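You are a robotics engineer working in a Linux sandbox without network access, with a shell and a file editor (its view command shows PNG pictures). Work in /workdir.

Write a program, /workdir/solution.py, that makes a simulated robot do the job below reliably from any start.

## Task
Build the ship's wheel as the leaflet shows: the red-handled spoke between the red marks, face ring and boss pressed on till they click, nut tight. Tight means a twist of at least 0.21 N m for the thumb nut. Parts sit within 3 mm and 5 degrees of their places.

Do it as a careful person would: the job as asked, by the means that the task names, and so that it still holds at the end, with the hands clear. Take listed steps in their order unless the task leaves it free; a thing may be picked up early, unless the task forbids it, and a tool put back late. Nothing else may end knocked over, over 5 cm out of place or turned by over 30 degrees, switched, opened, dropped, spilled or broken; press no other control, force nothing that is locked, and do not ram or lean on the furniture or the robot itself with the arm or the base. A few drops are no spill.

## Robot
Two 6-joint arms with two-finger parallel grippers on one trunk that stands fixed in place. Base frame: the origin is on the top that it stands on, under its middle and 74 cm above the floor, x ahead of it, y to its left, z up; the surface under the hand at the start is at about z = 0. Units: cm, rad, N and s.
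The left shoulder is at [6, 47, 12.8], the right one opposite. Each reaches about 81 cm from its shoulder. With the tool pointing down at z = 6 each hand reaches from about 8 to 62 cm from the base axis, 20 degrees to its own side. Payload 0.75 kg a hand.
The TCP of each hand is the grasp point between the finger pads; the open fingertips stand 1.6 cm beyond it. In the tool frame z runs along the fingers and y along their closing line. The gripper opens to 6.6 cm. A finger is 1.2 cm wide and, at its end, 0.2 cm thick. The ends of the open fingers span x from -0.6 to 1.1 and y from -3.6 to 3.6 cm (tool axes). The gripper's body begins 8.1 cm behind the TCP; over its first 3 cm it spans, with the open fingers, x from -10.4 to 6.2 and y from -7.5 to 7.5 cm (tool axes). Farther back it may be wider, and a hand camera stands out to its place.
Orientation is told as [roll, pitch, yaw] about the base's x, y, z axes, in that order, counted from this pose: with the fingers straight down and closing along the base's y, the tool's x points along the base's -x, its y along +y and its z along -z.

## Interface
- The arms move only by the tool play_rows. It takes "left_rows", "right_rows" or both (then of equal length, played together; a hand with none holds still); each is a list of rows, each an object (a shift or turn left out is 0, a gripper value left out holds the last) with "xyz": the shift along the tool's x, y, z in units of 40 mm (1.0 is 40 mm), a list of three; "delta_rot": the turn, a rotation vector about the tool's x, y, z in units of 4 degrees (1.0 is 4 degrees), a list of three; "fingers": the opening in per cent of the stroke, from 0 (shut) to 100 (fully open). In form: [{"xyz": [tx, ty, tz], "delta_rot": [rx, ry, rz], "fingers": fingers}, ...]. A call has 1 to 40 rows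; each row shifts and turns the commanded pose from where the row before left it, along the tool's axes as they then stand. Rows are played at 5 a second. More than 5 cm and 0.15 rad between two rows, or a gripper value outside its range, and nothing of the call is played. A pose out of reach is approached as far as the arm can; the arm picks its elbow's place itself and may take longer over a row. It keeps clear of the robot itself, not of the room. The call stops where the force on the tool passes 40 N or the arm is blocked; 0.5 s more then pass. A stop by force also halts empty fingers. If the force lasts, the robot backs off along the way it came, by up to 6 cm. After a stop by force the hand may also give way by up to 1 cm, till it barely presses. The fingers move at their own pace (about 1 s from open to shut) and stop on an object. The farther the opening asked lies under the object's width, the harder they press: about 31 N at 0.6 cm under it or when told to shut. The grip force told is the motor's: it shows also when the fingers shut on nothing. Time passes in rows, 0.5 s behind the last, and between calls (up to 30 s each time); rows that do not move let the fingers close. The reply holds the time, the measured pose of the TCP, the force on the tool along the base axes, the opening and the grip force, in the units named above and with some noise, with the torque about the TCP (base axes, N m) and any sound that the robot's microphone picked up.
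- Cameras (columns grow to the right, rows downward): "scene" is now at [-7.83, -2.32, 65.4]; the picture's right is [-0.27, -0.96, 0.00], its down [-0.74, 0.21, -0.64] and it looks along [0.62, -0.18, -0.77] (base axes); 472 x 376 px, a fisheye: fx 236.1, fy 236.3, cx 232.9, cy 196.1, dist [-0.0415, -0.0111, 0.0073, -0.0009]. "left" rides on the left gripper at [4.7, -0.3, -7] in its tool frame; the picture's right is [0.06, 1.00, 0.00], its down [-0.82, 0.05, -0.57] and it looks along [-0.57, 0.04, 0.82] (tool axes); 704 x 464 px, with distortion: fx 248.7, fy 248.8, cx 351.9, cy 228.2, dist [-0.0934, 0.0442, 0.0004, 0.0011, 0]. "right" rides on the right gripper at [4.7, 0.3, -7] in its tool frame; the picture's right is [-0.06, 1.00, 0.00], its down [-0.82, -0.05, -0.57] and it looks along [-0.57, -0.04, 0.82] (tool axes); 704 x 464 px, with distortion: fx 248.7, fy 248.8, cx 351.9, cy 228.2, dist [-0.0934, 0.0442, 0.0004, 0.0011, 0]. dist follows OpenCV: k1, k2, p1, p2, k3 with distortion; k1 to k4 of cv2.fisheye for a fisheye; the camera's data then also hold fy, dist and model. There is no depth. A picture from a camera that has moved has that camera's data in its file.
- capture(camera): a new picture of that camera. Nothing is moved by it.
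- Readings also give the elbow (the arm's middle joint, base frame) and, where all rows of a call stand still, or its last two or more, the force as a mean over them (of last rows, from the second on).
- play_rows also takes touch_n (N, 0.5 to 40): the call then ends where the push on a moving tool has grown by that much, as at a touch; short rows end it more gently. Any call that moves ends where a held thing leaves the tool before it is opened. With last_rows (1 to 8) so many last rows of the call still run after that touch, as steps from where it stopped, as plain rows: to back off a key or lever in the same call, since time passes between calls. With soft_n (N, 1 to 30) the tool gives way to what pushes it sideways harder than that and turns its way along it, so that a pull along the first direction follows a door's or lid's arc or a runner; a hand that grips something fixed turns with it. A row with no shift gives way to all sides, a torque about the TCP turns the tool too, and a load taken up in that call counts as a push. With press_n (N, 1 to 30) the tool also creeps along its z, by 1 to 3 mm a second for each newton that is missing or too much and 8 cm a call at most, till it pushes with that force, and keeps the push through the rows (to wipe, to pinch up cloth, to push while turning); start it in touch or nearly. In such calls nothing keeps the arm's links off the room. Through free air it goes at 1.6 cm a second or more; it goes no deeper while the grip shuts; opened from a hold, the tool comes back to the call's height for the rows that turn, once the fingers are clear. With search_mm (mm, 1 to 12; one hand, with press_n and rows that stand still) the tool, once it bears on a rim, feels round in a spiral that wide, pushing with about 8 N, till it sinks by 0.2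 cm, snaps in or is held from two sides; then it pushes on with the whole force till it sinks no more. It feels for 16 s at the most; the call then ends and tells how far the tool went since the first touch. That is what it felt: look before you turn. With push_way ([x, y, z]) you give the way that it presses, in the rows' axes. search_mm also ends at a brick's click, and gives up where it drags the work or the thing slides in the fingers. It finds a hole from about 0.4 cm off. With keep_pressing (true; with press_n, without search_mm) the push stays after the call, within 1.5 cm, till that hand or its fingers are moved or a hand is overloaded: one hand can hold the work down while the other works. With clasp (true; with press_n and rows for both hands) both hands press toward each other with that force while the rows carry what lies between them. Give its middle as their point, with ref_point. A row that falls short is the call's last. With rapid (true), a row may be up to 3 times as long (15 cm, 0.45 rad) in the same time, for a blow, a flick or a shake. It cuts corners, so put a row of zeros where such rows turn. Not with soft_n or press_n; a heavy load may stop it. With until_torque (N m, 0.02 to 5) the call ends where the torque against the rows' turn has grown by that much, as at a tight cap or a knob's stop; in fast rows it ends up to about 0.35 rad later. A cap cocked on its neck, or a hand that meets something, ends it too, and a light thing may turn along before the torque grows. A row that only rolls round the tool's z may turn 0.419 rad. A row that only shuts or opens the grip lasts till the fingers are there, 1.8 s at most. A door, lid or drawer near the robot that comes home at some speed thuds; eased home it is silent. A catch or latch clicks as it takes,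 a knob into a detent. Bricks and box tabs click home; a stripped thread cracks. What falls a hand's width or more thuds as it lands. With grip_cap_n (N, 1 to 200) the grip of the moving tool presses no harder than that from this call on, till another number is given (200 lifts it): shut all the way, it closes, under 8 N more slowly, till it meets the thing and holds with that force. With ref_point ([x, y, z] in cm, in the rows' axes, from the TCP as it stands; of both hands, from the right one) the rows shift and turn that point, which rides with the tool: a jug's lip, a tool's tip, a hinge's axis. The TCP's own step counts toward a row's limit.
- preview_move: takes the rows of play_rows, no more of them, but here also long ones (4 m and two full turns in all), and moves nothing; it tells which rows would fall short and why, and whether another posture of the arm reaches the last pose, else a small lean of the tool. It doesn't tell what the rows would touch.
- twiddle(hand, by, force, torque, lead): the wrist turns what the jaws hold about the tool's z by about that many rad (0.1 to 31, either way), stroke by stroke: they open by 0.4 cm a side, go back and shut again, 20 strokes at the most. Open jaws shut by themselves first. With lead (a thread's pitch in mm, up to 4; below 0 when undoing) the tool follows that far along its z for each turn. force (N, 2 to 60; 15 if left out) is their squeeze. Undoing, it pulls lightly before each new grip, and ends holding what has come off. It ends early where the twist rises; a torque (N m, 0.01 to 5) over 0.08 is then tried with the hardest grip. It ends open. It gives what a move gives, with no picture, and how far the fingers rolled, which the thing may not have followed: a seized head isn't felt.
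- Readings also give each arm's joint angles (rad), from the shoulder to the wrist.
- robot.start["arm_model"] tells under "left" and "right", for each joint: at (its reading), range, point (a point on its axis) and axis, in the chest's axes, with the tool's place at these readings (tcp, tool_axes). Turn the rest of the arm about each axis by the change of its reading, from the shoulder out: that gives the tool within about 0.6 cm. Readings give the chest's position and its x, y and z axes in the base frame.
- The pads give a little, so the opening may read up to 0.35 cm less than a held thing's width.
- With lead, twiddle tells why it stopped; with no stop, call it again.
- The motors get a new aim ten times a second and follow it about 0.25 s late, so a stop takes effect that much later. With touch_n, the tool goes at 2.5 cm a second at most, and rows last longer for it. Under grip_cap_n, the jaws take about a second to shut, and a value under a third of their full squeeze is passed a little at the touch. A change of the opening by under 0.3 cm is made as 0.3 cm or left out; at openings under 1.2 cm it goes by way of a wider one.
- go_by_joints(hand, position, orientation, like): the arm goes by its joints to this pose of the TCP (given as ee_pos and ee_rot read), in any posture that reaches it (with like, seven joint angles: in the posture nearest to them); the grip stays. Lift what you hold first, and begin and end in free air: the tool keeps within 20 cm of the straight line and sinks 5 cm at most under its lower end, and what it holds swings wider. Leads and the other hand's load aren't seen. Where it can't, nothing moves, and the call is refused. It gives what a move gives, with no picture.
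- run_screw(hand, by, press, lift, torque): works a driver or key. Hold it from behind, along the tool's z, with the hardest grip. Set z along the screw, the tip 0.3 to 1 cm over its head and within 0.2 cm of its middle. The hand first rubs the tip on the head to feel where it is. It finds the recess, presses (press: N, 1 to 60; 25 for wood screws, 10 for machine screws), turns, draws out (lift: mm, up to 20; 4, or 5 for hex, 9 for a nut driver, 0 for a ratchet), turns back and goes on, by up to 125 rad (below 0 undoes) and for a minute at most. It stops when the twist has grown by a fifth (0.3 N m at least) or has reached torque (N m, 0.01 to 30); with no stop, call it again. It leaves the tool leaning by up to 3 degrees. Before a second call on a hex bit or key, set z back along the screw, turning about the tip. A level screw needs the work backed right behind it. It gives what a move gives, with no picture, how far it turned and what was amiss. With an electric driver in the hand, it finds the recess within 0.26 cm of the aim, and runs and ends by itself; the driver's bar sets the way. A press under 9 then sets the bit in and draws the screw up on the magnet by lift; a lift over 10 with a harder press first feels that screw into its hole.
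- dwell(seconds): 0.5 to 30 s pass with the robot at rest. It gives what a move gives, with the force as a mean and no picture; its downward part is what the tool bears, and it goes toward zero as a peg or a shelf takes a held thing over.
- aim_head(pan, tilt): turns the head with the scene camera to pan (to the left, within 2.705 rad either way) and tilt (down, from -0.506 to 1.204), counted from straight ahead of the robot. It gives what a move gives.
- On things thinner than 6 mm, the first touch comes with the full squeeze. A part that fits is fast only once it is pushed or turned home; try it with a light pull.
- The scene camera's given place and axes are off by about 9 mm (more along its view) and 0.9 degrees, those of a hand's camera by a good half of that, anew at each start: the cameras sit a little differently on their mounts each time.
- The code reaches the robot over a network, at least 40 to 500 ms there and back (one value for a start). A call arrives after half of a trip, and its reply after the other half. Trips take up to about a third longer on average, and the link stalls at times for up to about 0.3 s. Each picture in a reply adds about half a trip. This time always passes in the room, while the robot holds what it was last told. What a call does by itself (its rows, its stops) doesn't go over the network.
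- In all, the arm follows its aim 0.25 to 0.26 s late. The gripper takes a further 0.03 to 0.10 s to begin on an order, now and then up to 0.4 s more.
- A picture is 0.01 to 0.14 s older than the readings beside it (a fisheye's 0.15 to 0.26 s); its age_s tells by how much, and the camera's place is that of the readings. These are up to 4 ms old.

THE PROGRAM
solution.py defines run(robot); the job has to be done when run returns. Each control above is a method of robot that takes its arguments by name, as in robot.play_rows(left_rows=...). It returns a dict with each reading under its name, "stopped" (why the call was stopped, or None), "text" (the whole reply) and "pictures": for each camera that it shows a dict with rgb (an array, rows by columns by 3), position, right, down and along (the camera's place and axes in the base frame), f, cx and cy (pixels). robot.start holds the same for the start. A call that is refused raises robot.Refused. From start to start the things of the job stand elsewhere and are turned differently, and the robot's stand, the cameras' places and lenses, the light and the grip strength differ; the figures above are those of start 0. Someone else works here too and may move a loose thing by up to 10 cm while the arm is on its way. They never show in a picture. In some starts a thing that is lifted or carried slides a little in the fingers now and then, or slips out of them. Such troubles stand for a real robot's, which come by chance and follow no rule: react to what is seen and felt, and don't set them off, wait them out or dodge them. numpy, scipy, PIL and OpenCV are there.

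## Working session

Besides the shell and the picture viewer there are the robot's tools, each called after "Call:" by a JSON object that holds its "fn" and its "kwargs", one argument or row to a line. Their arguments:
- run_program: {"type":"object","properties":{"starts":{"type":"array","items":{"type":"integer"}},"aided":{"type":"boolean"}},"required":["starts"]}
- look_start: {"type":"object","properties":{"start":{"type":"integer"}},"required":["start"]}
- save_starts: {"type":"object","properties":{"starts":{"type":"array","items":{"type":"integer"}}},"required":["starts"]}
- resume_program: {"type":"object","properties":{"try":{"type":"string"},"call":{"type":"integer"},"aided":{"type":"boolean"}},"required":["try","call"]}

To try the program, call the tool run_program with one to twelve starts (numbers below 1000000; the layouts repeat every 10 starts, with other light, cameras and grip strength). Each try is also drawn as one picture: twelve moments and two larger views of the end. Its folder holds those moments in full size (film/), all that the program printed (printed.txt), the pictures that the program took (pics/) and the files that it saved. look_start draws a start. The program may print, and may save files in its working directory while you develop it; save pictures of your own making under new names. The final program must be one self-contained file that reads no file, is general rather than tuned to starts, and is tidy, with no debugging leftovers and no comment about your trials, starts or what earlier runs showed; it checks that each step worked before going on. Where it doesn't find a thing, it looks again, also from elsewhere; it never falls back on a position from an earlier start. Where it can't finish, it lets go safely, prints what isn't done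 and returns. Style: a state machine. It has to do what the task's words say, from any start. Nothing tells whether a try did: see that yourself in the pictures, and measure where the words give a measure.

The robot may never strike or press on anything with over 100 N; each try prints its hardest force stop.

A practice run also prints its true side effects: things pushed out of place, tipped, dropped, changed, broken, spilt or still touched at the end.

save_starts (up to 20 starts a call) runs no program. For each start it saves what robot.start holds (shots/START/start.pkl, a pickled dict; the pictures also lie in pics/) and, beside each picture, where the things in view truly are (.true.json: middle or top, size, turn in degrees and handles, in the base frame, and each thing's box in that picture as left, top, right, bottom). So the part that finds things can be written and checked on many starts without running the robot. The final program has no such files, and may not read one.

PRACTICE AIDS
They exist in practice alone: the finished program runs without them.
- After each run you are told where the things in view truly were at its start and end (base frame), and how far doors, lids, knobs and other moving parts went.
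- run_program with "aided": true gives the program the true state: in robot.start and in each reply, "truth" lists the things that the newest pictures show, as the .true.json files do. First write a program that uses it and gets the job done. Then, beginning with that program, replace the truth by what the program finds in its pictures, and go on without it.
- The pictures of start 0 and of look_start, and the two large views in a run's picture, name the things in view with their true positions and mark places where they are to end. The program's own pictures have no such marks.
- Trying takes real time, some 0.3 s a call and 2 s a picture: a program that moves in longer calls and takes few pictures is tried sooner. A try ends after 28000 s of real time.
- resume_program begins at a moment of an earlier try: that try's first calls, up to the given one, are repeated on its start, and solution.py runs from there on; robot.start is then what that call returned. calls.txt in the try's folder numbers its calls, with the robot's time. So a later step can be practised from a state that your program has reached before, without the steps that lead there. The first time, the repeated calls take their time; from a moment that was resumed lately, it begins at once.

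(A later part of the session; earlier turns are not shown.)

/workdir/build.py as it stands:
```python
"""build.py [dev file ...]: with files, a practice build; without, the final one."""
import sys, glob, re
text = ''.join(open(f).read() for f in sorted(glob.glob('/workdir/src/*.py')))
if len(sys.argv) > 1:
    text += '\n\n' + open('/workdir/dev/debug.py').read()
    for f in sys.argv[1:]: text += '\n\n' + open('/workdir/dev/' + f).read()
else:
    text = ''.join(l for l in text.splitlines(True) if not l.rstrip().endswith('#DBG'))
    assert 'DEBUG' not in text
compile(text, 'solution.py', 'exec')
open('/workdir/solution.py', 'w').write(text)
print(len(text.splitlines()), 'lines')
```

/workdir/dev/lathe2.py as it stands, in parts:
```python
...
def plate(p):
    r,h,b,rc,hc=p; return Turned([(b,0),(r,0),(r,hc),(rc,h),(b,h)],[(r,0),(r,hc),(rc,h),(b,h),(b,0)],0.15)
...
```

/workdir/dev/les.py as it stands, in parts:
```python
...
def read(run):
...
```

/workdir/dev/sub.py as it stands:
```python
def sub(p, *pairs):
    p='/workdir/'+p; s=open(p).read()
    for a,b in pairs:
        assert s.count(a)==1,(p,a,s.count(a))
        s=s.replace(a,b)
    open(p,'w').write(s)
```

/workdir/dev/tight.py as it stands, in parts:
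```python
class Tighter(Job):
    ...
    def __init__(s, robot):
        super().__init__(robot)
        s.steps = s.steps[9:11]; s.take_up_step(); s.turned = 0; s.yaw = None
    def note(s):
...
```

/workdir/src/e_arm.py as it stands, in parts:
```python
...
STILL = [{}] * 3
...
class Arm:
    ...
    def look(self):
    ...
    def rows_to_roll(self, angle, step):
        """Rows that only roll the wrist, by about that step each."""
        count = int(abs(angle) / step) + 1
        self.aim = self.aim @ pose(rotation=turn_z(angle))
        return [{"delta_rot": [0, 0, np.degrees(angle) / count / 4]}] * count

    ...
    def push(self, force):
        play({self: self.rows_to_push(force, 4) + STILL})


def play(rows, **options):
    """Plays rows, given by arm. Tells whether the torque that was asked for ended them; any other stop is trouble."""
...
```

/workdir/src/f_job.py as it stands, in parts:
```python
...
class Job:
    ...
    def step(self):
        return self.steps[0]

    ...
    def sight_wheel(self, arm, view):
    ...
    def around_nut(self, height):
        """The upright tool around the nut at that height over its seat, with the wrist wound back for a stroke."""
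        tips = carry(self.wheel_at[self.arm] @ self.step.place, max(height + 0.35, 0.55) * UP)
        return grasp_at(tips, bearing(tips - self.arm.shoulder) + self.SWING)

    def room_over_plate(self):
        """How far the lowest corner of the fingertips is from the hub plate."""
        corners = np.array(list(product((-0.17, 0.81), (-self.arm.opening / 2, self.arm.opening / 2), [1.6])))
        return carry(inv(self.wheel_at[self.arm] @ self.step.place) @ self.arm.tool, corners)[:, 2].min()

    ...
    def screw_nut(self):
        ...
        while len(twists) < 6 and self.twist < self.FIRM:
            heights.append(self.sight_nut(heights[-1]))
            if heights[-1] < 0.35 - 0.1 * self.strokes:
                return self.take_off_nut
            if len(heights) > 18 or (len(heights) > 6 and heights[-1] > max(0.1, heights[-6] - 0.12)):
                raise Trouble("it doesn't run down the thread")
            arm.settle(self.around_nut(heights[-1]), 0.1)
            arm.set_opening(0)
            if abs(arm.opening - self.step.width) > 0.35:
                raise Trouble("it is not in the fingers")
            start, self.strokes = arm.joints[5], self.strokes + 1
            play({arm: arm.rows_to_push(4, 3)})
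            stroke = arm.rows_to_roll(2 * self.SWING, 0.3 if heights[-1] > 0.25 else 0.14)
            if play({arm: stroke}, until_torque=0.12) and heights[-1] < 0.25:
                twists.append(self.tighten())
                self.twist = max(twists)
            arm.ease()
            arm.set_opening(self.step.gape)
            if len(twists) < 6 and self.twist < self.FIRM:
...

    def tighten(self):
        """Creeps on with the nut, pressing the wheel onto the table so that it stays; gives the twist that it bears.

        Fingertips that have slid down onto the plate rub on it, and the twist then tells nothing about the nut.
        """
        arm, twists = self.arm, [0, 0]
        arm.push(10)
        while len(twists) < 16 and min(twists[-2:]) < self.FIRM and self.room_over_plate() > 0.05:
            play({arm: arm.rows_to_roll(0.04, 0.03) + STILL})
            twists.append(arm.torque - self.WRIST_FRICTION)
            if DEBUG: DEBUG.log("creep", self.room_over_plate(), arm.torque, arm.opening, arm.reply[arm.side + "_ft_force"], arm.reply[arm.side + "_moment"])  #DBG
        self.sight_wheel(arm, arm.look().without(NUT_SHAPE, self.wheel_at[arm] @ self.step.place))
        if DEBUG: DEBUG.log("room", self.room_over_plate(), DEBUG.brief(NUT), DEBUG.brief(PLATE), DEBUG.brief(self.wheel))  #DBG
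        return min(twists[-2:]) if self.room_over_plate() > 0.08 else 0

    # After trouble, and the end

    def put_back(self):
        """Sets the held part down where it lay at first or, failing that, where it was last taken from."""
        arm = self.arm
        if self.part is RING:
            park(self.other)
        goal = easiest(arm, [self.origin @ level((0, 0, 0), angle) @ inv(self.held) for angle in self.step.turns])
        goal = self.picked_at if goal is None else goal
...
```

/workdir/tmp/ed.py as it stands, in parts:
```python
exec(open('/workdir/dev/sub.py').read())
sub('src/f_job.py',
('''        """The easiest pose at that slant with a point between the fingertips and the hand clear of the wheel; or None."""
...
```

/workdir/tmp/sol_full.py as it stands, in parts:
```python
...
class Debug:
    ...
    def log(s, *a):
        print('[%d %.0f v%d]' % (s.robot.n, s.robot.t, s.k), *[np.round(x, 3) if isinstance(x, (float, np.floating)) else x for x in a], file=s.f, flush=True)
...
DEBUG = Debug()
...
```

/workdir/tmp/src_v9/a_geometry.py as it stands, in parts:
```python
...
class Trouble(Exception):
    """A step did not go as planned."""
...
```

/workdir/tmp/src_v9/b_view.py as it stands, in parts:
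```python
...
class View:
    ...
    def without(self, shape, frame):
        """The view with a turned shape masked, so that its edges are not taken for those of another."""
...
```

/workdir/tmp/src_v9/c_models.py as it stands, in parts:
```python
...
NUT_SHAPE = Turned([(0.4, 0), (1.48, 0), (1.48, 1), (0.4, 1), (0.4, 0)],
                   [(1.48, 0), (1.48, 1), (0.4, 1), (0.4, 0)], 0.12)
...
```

```bash
cd /workdir && cat > /tmp/edit2.py <<'EOF'
exec(open('/workdir/dev/sub.py').read())
s = open('src/f_job.py').read()
a = s.index('    def tighten(self):'); b = s.index('    # After trouble, and the end')
s = s[:a] + '''    def tighten(self):
        """Creeps on with the nut, pressing the wheel onto the table so that it stays; gives the twist that the nut bore.

        A twist counts where two readings running show it, and only while the fingers are on the nut and off the plate.
        """
        arm, twist, last = self.arm, 0, 0
        arm.push(10)
        self.sight_wheel(arm, arm.look().without(NUT_SHAPE, self.wheel_at[arm] @ self.step.place))
        for _ in range(14):
            play({arm: arm.rows_to_roll(0.04, 0.03) + STILL})
            if DEBUG: DEBUG.log("creep", self.room_over_plate(), arm.torque, arm.opening, arm.reply[arm.side + "_ft_force"], arm.reply[arm.side + "_moment"])  #DBG
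            if self.room_over_plate() < 0.08 or not self.nut_in_fingers():
                break
            twist, last = max(twist, min(last, arm.torque) - self.WRIST_FRICTION), arm.torque
            if twist > self.FIRM:
                break
        return twist

''' + s[b:]
open('src/f_job.py', 'w').write(s)
sub('src/f_job.py',
('max(height + 0.35, 0.55)', 'max(height + 0.35, 0.6)'),
('''    def room_over_plate(self):
''', '''    def nut_in_fingers(self):
        return abs(self.arm.opening - self.step.width) < 0.35

    def room_over_plate(self):
'''),
('''            if abs(arm.opening - self.step.width) > 0.35:
                raise Trouble("it is not in the fingers")
            start, self.strokes''', '''            if not self.nut_in_fingers():
                raise Trouble("it is not in the fingers")
            start, self.strokes'''))
EOF
python3 /tmp/edit2.py; sed -i 's/s.steps\[9:11\]/s.steps[8:11]/' dev/tight.py; python3 build.py tight.py; sed -n '/def around_nut/,/# After trouble/p' src/f_job.py; for f in runs/04[1-8]*/mycalls.txt; do echo -n "$f "; grep until_torque $f | tail -1 | awk '{for(i=1;i<=NF;i++) if($i=="M"){print $(i+4), $(i+5)}}'; echo; done | grep -E " 2[0-9]\.[0-9]$"
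```

```text
2053 lines
    def around_nut(self, height):
        """The upright tool around the nut at that height over its seat, with the wrist wound back for a stroke."""
        tips = carry(self.wheel_at[self.arm] @ self.step.place, max(height + 0.35, 0.6) * UP)
        return grasp_at(tips, bearing(tips - self.arm.shoulder) + self.SWING)

    def nut_in_fingers(self):
        return abs(self.arm.opening - self.step.width) < 0.35

    def room_over_plate(self):
        """How far the lowest corner of the fingertips is from the hub plate."""
        corners = np.array(list(product((-0.17, 0.81), (-self.arm.opening / 2, self.arm.opening / 2), [1.6])))
        return carry(inv(self.wheel_at[self.arm] @ self.step.place) @ self.arm.tool, corners)[:, 2].min()

    def sight_nut(self, height):
        """The height over its seat of the nut on the stud."""
        arm = self.arm
        view = arm.look()
        self.sight_wheel(arm, view.without(NUT_SHAPE, self.wheel_at[arm] @ shifted(self.step.place, height * UP)))
        seat = self.wheel_at[arm] @ self.step.place
        fit = max((fit_outline(view, NUT_SHAPE, shifted(seat, start * UP), (0.03, 0.03, 1, 0.005, 0.005, 0.001))
                   for start in (height, 0.1, 0.7)), key=Fit.merit)
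        if DEBUG: DEBUG.log("nut", fit.quality, DEBUG.mm(offset(seat, fit.pose)), DEBUG.brief(NUT))  #DBG
        if not fit.good(0.5):
            raise Trouble("it isn't seen on the stud")
        return offset(seat, fit.pose)[2]

    def screw_nut(self):
        """Runs the nut down stroke by stroke with the nearer arm, and tightens it."""
        self.use(min(self.arms, key=lambda arm: norm(self.wheel_at[arm][:3, 3] - arm.shoulder) - 3 * (arm is self.arm)))
        arm, heights, twists = self.arm, [self.step.rest], []
        arm.set_opening(self.step.gape)
        arm.travel(shifted(self.around_nut(heights[-1]), 2 * UP))
        while len(twists) < 6 and self.twist < self.FIRM:
            heights.append(self.sight_nut(heights[-1]))
            if heights[-1] < 0.35 - 0.1 * self.strokes:
                return self.take_off_nut
            if len(heights) > 18 or (len(heights) > 6 and heights[-1] > max(0.1, heights[-6] - 0.12)):
                raise Trouble("it doesn't run down the thread")
            arm.settle(self.around_nut(heights[-1]), 0.1)
            arm.set_opening(0)
            if not self.nut_in_fingers():
                raise Trouble("it is not in the fingers")
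            start, self.strokes = arm.joints[5], self.strokes + 1
            play({arm: arm.rows_to_push(4, 3)})
            stroke = arm.rows_to_roll(2 * self.SWING, 0.3 if heights[-1] > 0.25 else 0.14)
            if play({arm: stroke}, until_torque=0.12) and heights[-1] < 0.25:
                twists.append(self.tighten())
                self.twist = max(twists)
            arm.ease()
            arm.set_opening(self.step.gape)
            if len(twists) < 6 and self.twist < self.FIRM:
                play({arm: arm.rows_to_roll(-abs(arm.joints[5] - start), 0.35) + STILL})
        arm.move(shifted(arm.tool, 4 * UP))
        if not self.fast:
            raise Trouble("it doesn't get tight")
        return self.check

    def take_off_nut(self):
        """A nut that slides down the stud without being turned is upside down. It is set aside to be turned over."""
        self.use(min(self.arms, key=lambda arm: norm(self.origin[:3, 3] - arm.shoulder)))
        self.lying, self.facing, self.astray, self.plans = self.wheel_at[self.arm] @ self.step.place, -UP, True, 0
        return self.plan_grasp

    def tighten(self):
        """Creeps on with the nut, pressing the wheel onto the table so that it stays; gives the twist that the nut bore.

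        A twist counts where two readings running show it, and only while the fingers are on the nut and off the plate.
        """
        arm, twist, last = self.arm, 0, 0
        arm.push(10)
        self.sight_wheel(arm, arm.look().without(NUT_SHAPE, self.wheel_at[arm] @ self.step.place))
        for _ in range(14):
            play({arm: arm.rows_to_roll(0.04, 0.03) + STILL})
            if DEBUG: DEBUG.log("creep", self.room_over_plate(), arm.torque, arm.opening, arm.reply[arm.side + "_ft_force"], arm.reply[arm.side + "_moment"])  #DBG
            if self.room_over_plate() < 0.08 or not self.nut_in_fingers():
                break
            twist, last = max(twist, min(last, arm.torque) - self.WRIST_FRICTION), arm.torque
            if twist > self.FIRM:
                break
        return twist

    # After trouble, and the end
runs/041_start114/mycalls.txt 2.82 29.9
runs/042_start110/mycalls.txt 2.83 28.3
runs/042_start114/mycalls.txt 2.82 29.6
runs/043_start120/mycalls.txt 2.81 28.0
runs/043_start128/mycalls.txt 2.82 29.1
```

Call:
{"fn": "run_program", "kwargs": {
  "starts": [1088,110,120,116],
  "aided": true
}}

```text
start 1088: the program ran to its end; ended at 597 s after 462 calls; force stops 0; side effects: none; picture: runs/055_start1088/film.png
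truly, at the start (base frame, cm): wheel back middle [32.4, 2.8, 3.1], turned -35.0 degrees; red handled spoke middle [30.0, 30.1, 2.3], turned -100.0 degrees; spoke middle [29.4, 26.3, 2.3], turned -100.0 degrees; spoke middle [28.7, 22.6, 2.3], turned -100.0 degrees; spoke middle [33.4, 48.8, 2.3], turned -100.0 degrees; spoke middle [32.7, 45.0, 2.3], turned -100.0 degrees; spoke middle [32.0, 41.3, 2.3], turned -100.0 degrees; spoke middle [31.4, 37.5, 2.3], turned -100.0 degrees; spoke middle [30.7, 33.8, 2.3], turned -100.0 degrees; hub plate middle [30.9, -33.2, 1.4], turned -88.0 degrees; face ring middle [30.1, -28.7, 2.2], turned 74.0 degrees; thumb nut middle [35.9, -48.6, 1.4], turned -88.0 degrees; red boss middle [26.3, -47.2, 1.8], turned -174.0 degrees; leaflet middle [59.4, 2.6, 13.3], turned -94.0 degrees; wheel parts board middle [31.0, -37.2, 0.8], turned -88.0 degrees; wheel parts board middle [30.5, 35.9, 1.3], turned -100.0 degrees
truly, at the end (base frame, cm): wheel back middle [32.3, 2.9, 3.1], turned -35.0 degrees; red handled spoke middle [30.0, 30.1, 2.3], turned -100.0 degrees; spoke middle [29.4, 26.3, 2.3], turned -100.0 degrees; spoke middle [28.7, 22.6, 2.3], turned -100.0 degrees; spoke middle [33.4, 48.8, 2.3], turned -100.0 degrees; spoke middle [32.7, 45.0, 2.3], turned -100.0 degrees; spoke middle [32.0, 41.3, 2.3], turned -100.0 degrees; spoke middle [31.4, 37.5, 2.3], turned -100.0 degrees; spoke middle [30.7, 33.8, 2.3], turned -100.0 degrees; hub plate middle [32.3, 3.0, 3.9], turned -63.0 degrees; face ring middle [32.3, 2.9, 4.0], turned 55.0 degrees; thumb nut middle [32.3, 2.9, 4.8], turned -44.0 degrees; red boss middle [26.3, -47.1, 1.8], turned -174.0 degrees; wheel parts board middle [31.0, -37.2, 0.8], turned -88.0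 degrees; leaflet middle [59.4, 2.6, 13.3], turned -94.0 degrees; wheel parts board middle [30.5, 35.9, 1.3], turned -100.0 degrees
tighten left strokes 9 room before 0.35 after 0.03 twist 0.00 turned 2163.0
tighten left strokes 10 room before 0.69 after 0.61 twist 0.28 turned 2176.0
  retest torque 0.07 room 0.49 seen 0.52 q 2.126 turned 2176.0 open 2.82 Fz 14.0 wheel -35.0 
  retest torque 0.15 room 0.50 seen 0.48 q 2.095 turned 2176.0 open 2.82 Fz 14.9 wheel -35.0 
  retest torque 0.23 room 0.45 seen 0.45 q 2.060 turned 2176.0 open 2.82 Fz 14.3 wheel -35.0 
  retest torque 0.33 room 0.40 seen 0.43 q 2.028 turned 2177.0 open 2.82 Fz 11.3 wheel -35.0 
  retest torque 0.48 room 0.42 seen 0.42 q 1.995 turned 2177.0 open 2.82 Fz 11.7 wheel -35.0 
  retest torque 0.51 room 0.40 seen 0.40 q 1.956 turned 2179.0 open 2.82 Fz 10.5 wheel -35.0

start 110: the program ran to its end; ended at 612 s after 477 calls; force stops 0; side effects: none; picture: runs/055_start110/film.png
truly, at the start (base frame, cm): wheel back middle [21.1, -0.9, 3.1], turned 152.0 degrees; red handled spoke middle [30.1, 30.9, 2.3], turned -87.0 degrees; spoke middle [30.3, 27.1, 2.3], turned -87.0 degrees; spoke middle [30.5, 23.3, 2.3], turned -87.0 degrees; spoke middle [29.2, 49.8, 2.3], turned -87.0 degrees; spoke middle [29.4, 46.0, 2.3], turned -87.0 degrees; spoke middle [29.5, 42.3, 2.3], turned -87.0 degrees; spoke middle [29.7, 38.5, 2.3], turned -87.0 degrees; spoke middle [29.9, 34.7, 2.3], turned -87.0 degrees; hub plate middle [28.6, -31.7, 1.4], turned -88.0 degrees; face ring middle [27.1, -30.9, 2.2], turned 16.0 degrees; thumb nut middle [33.8, -47.0, 1.4], turned -88.0 degrees; red boss middle [24.9, -49.0, 1.8], turned 179.0 degrees; leaflet middle [55.0, -2.3, 13.3],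 turned -91.0 degrees; wheel parts board middle [29.3, 36.6, 1.3], turned -87.0 degrees; wheel parts board middle [28.8, -35.7, 0.8], turned -88.0 degrees
truly, at the end (base frame, cm): wheel back middle [21.1, -1.1, 3.1], turned 152.0 degrees; red handled spoke middle [30.1, 30.9, 2.3], turned -87.0 degrees; spoke middle [30.3, 27.1, 2.3], turned -87.0 degrees; spoke middle [30.5, 23.3, 2.3], turned -87.0 degrees; spoke middle [29.2, 49.8, 2.3], turned -87.0 degrees; spoke middle [29.4, 46.0, 2.3], turned -87.0 degrees; spoke middle [29.5, 42.3, 2.3], turned -87.0 degrees; spoke middle [29.7, 38.5, 2.3], turned -87.0 degrees; spoke middle [29.9, 34.7, 2.3], turned -87.0 degrees; hub plate middle [21.1, -1.2, 3.9], turned -55.0 degrees; face ring middle [21.1, -1.1, 4.0], turned -29.0 degrees; thumb nut middle [21.1, -1.1, 4.8], turned -73.0 degrees; red boss middle [24.9, -49.0, 1.8], turned 179.0 degrees; wheel parts board middle [29.3, 36.6, 1.3], turned -87.0 degrees; leaflet middle [55.0, -2.3, 13.3], turned -91.0 degrees; wheel parts board middle [28.8, -35.7, 0.8], turned -88.0 degrees
tighten right strokes 9 room before 0.49 after 0.18 twist 0.28 turned 2174.0
tighten right strokes 10 room before 0.45 after 0.24 twist 0.28 turned 2173.0
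  retest torque 0.10 room 0.44 seen 0.43 q -2.233 turned 2174.0 open 2.87 Fz 13.8 wheel 152.0 
  retest torque -0.00 room 0.36 seen 0.37 q -2.183 turned 2174.0 open 2.83 Fz 12.5 wheel 152.0 
  retest torque 0.08 room 0.33 seen 0.33 q -2.149 turned 2174.0 open 2.82 Fz 13.5 wheel 152.0 
  retest torque 0.12 room 0.30 seen 0.30 q -2.110 turned 2174.0 open 2.81 Fz 11.1 wheel 152.0 
  retest torque 0.26 room 0.26 seen 0.26 q -2.076 turned 2174.0 open 2.81 Fz 10.8 wheel 152.0 
  retest torque 0.31 room 0.21 seen 0.21 q -2.042 turned 2174.0 open 2.81 Fz 9.2 wheel 152.0 
  retest torque 0.33 room 0.19 seen 0.19 q -2.010 turned 2174.0 open 2.82 Fz 10.2 wheel 152.0 
  retest torque 0.43 room 0.17 seen 0.17 q -1.970 turned 2176.0 open 2.83 Fz 9.4 wheel 152.0 
  retest torque 0.40 room 0.13 seen 0.12 q -1.926 turned 2176.0 open 2.83 Fz 10.1 wheel 152.0 
  retest torque 0.42 room 0.11 seen 0.11 q -1.890 turned 2177.0 open 2.86 Fz 14.7 wheel 152.0 
  retest torque 0.39 room 0.09 seen 0.11 q -1.851 turned 2177.0 open 2.87 Fz 7.1 wheel 152.0 
  retest torque 0.38 room 0.13 seen 0.12 q -1.803 turned 2177.0 open 2.89 Fz 11.6 wheel 152.0 
  retest torque 0.35 room 0.12 seen 0.11 q -1.761 turned 2178.0 open 2.89 Fz 15.1 wheel 152.0 
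  retest torque 0.11 room 0.10 seen 0.10 q -1.708 turned 2178.0 open 2.83 Fz 16.1 wheel 152.0

start 120: the program ran to its end; ended at 613 s after 467 calls; force stops 0; side effects: none; picture: runs/055_start120/film.png
truly, at the start (base frame, cm): wheel back middle [21.1, -0.9, 3.1], turned 152.0 degrees; red handled spoke middle [30.1, 30.9, 2.3], turned -87.0 degrees; spoke middle [30.3, 27.1, 2.3], turned -87.0 degrees; spoke middle [30.5, 23.3, 2.3], turned -87.0 degrees; spoke middle [29.2, 49.8, 2.3], turned -87.0 degrees; spoke middle [29.4, 46.0, 2.3], turned -87.0 degrees; spoke middle [29.5, 42.3, 2.3], turned -87.0 degrees; spoke middle [29.7, 38.5, 2.3], turned -87.0 degrees; spoke middle [29.9, 34.7, 2.3], turned -87.0 degrees; hub plate middle [28.6, -31.7, 1.4], turned -88.0 degrees; face ring middle [27.1, -30.9, 2.2], turned 16.0 degrees; thumb nut middle [33.8, -47.0, 1.4], turned -88.0 degrees; red boss middle [24.9, -49.0, 1.8], turned 179.0 degrees; leaflet middle [55.0, -2.3, 13.3], turned -91.0 degrees; wheel parts board middle [28.8, -35.7, 0.8], turned -88.0 degrees; wheel parts board middle [29.3, 36.6, 1.3], turned -87.0 degrees
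truly, at the end (base frame, cm): wheel back middle [21.1, -1.0, 3.1], turned 152.0 degrees; red handled spoke middle [30.1, 30.9, 2.3], turned -87.0 degrees; spoke middle [30.3, 27.1, 2.3], turned -87.0 degrees; spoke middle [30.5, 23.3, 2.3], turned -87.0 degrees; spoke middle [29.2, 49.8, 2.3], turned -87.0 degrees; spoke middle [29.4, 46.0, 2.3], turned -87.0 degrees; spoke middle [29.5, 42.3, 2.3], turned -87.0 degrees; spoke middle [29.7, 38.5, 2.3], turned -87.0 degrees; spoke middle [29.9, 34.7, 2.3], turned -87.0 degrees; hub plate middle [21.2, -1.0, 3.9], turned -85.0 degrees; face ring middle [21.1, -1.0, 4.0], turned -29.0 degrees; thumb nut middle [21.1, -1.0, 4.8], turned -105.0 degrees; red boss middle [24.8, -49.0, 1.8], turned 179.0 degrees; wheel parts board middle [29.3, 36.6, 1.3], turned -87.0 degrees; leaflet middle [55.0, -2.3, 13.3], turned -91.0 degrees; wheel parts board middle [28.8, -35.7, 0.8], turned -88.0 degrees
tighten right strokes 9 room before 0.52 after 0.08 twist 0.21 turned 2173.0
tighten right strokes 10 room before 0.57 after 0.39 twist 0.30 turned 2174.0
  retest torque 0.08 room 0.45 seen 0.47 q -2.237 turned 2174.0 open 2.88 Fz 15.2 wheel 152.0 
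  retest torque 0.09 room 0.43 seen 0.43 q -2.195 turned 2174.0 open 2.86 Fz 11.9 wheel 152.0 
  retest torque 0.02 room 0.37 seen 0.43 q -2.148 turned 2174.0 open 2.83 Fz 13.7 wheel 152.0 
  retest torque 0.06 room 0.40 seen 0.39 q -2.110 turned 2174.0 open 2.81 Fz 11.9 wheel 152.0 
  retest torque 0.19 room 0.37 seen 0.34 q -2.078 turned 2175.0 open 2.81 Fz 12.9 wheel 152.0 
  retest torque 0.27 room 0.32 seen 0.31 q -2.047 turned 2175.0 open 2.81 Fz 12.6 wheel 152.0 
  retest torque 0.39 room 0.29 seen 0.29 q -2.013 turned 2175.0 open 2.81 Fz 12.5 wheel 152.0 
  retest torque 0.42 room 0.27 seen 0.32 q -1.975 turned 2176.0 open 2.83 Fz 11.5 wheel 152.0 
  retest torque 0.47 room 0.31 seen 0.28 q -1.934 turned 2178.0 open 2.83 Fz 10.4 wheel 152.0 
  retest torque 0.42 room 0.28 seen 0.26 q -1.895 turned 2178.0 open 2.83 Fz 8.9 wheel 152.0 
  retest torque 0.29 room 0.24 seen 0.25 q -1.845 turned 2179.0 open 2.86 Fz 11.2 wheel 152.0 
  retest torque 0.41 room 0.25 seen 0.24 q -1.812 turned 2179.0 open 2.88 Fz 9.4 wheel 152.0 
  retest torque 0.34 room 0.23 seen 0.24 q -1.773 turned 2179.0 open 2.88 Fz 14.6 wheel 152.0 
  retest torque 0.19 room 0.21 seen 0.21 q -1.716 turned 2180.0 open 2.86 Fz 16.5 wheel 152.0

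start 116: the program ran to its end; ended at 641 s after 440 calls; force stops 0; side effects: none; picture: runs/055_start116/film.png
truly, at the start (base frame, cm): wheel back middle [34.9, 1.8, 3.1], turned 157.0 degrees; red handled spoke middle [32.9, 30.3, 2.3], turned -89.0 degrees; spoke middle [32.9, 26.5, 2.3], turned -89.0 degrees; spoke middle [33.0, 22.7, 2.3], turned -89.0 degrees; spoke middle [32.7, 49.3, 2.3], turned -89.0 degrees; spoke middle [32.7, 45.5, 2.3], turned -89.0 degrees; spoke middle [32.8, 41.7, 2.3], turned -89.0 degrees; spoke middle [32.8, 37.9, 2.3], turned -89.0 degrees; spoke middle [32.9, 34.1, 2.3], turned -89.0 degrees; hub plate middle [31.0, -31.2, 1.4], turned -94.0 degrees; face ring middle [29.9, -28.4, 2.2], turned 170.0 degrees; thumb nut middle [34.5, -46.9, 1.4], turned -94.0 degrees; red boss middle [25.5, -46.3, 1.8], turned -94.0 degrees; leaflet middle [59.5, -1.5, 13.3], turned -90.0 degrees; wheel parts board middle [30.8, -35.1, 0.8], turned -94.0 degrees; wheel parts board middle [32.3, 36.1, 1.3], turned -89.0 degrees
truly, at the end (base frame, cm): wheel back middle [34.8, 1.7, 3.1], turned 157.0 degrees; red handled spoke middle [32.9, 30.3, 2.3], turned -89.0 degrees; spoke middle [32.9, 26.5, 2.3], turned -89.0 degrees; spoke middle [33.0, 22.7, 2.3], turned -89.0 degrees; spoke middle [32.7, 49.3, 2.3], turned -89.0 degrees; spoke middle [32.7, 45.5, 2.3], turned -89.0 degrees; spoke middle [32.8, 41.7, 2.3], turned -89.0 degrees; spoke middle [32.8, 37.9, 2.3], turned -89.0 degrees; spoke middle [32.9, 34.1, 2.3], turned -89.0 degrees; hub plate middle [34.8, 1.6, 3.9], turned -88.0 degrees; face ring middle [34.8, 1.7, 4.0], turned 156.0 degrees; thumb nut middle [34.8, 1.7, 4.8], turned -95.0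 degrees; red boss middle [25.5, -46.3, 1.8], turned -94.0 degrees; wheel parts board middle [32.3, 36.1, 1.3], turned -89.0 degrees; leaflet middle [59.5, -1.5, 13.3], turned -90.0 degrees; wheel parts board middle [30.8, -35.1, 0.8], turned -94.0 degrees
tighten right strokes 9 room before 0.52 after 0.33 twist 0.31 turned 2189.0
  retest torque 0.24 room 0.21 seen 0.24 q -2.162 turned 2189.0 open 2.86 Fz 18.0 wheel 157.0 
  retest torque 0.24 room 0.20 seen 0.19 q -2.125 turned 2189.0 open 2.86 Fz 11.6 wheel 157.0 
  retest torque 0.21 room 0.11 seen 0.11 q -2.085 turned 2189.0 open 2.88 Fz 17.5 wheel 157.0 
  retest torque 0.19 room 0.07 seen 0.07 q -2.042 turned 2190.0 open 2.88 Fz 15.6 wheel 157.0 
  retest torque 0.22 room 0.03 seen 0.02 q -1.997 turned 2190.0 open 2.88 Fz 7.6 wheel 157.0
```

```bash
cd /workdir && python3 build.py && awk 'length>125' solution.py; grep -c DEBUG solution.py; rm -rf tmp/src_v10; cp -r src tmp/src_v10; cp solution.py tmp/final_v10.py; diff tmp/final_v9.py tmp/final_v10.py | head -90; python3 -m pyflakes solution.py 2>&1 | head
```

```text
1926 lines
0
871a872,876
>     @property
>     def torque(self):
>         """What the wrist's motor spends on rolling the tool, its own friction included."""
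>         return -self.chain.forward(self.joints)[:3, 2] @ self.reply[self.side + "_moment"]
> 
1191c1196
<     TIGHT, WRIST_FRICTION, SWING = 0.21, 0.08, 2.2
---
>     TIGHT, FIRM, WRIST_FRICTION, SWING = 0.21, 0.28, 0.08, 2.2
1780,1781c1785,1794
<         nut = carry(self.wheel_at[self.arm] @ self.step.place, height * UP)
<         return grasp_at(nut + 0.27 * UP, bearing(nut - self.arm.shoulder) + self.SWING)
---
>         tips = carry(self.wheel_at[self.arm] @ self.step.place, max(height + 0.35, 0.6) * UP)
>         return grasp_at(tips, bearing(tips - self.arm.shoulder) + self.SWING)
> 
>     def nut_in_fingers(self):
>         return abs(self.arm.opening - self.step.width) < 0.35
> 
>     def room_over_plate(self):
>         """How far the lowest corner of the fingertips is from the hub plate."""
>         corners = np.array(list(product((-0.17, 0.81), (-self.arm.opening / 2, self.arm.opening / 2), [1.6])))
>         return carry(inv(self.wheel_at[self.arm] @ self.step.place) @ self.arm.tool, corners)[:, 2].min()
1801c1814
<         while len(twists) < 3 and self.twist < self.TIGHT + 0.07:
---
>         while len(twists) < 6 and self.twist < self.FIRM:
1809c1822
<             if abs(arm.opening - self.step.width) > 0.35:
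---
>             if not self.nut_in_fingers():
1819c1832
<             if len(twists) < 3 and self.twist < self.TIGHT + 0.07:
---
>             if len(twists) < 6 and self.twist < self.FIRM:
1833,1835c1846,1850
<         """Creeps on with the nut, pressing the wheel onto the table so that it stays; gives the greatest twist."""
<         arm, twist = self.arm, 0
<         height = arm.tool[2, 3]
---
>         """Creeps on with the nut, pressing the wheel onto the table so that it stays; gives the twist that the nut bore.
> 
>         A twist counts where two readings running show it, and only while the fingers are on the nut and off the plate.
>         """
>         arm, twist, last = self.arm, 0, 0
1837c1852,1853
<         for _ in range(13):
---
>         self.sight_wheel(arm, arm.look().without(NUT_SHAPE, self.wheel_at[arm] @ self.step.place))
>         for _ in range(14):
1839c1855
<             if arm.tool[2, 3] < height - 0.3:
---
>             if self.room_over_plate() < 0.08 or not self.nut_in_fingers():
1841,1842c1857,1858
<             twist = max(twist, arm.reply[arm.side + "_moment"][2] - self.WRIST_FRICTION)
<             if twist > self.TIGHT + 0.07:
---
>             twist, last = max(twist, min(last, arm.torque) - self.WRIST_FRICTION), arm.torque
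>             if twist > self.FIRM:
python3.13: No module named pyflakes
```

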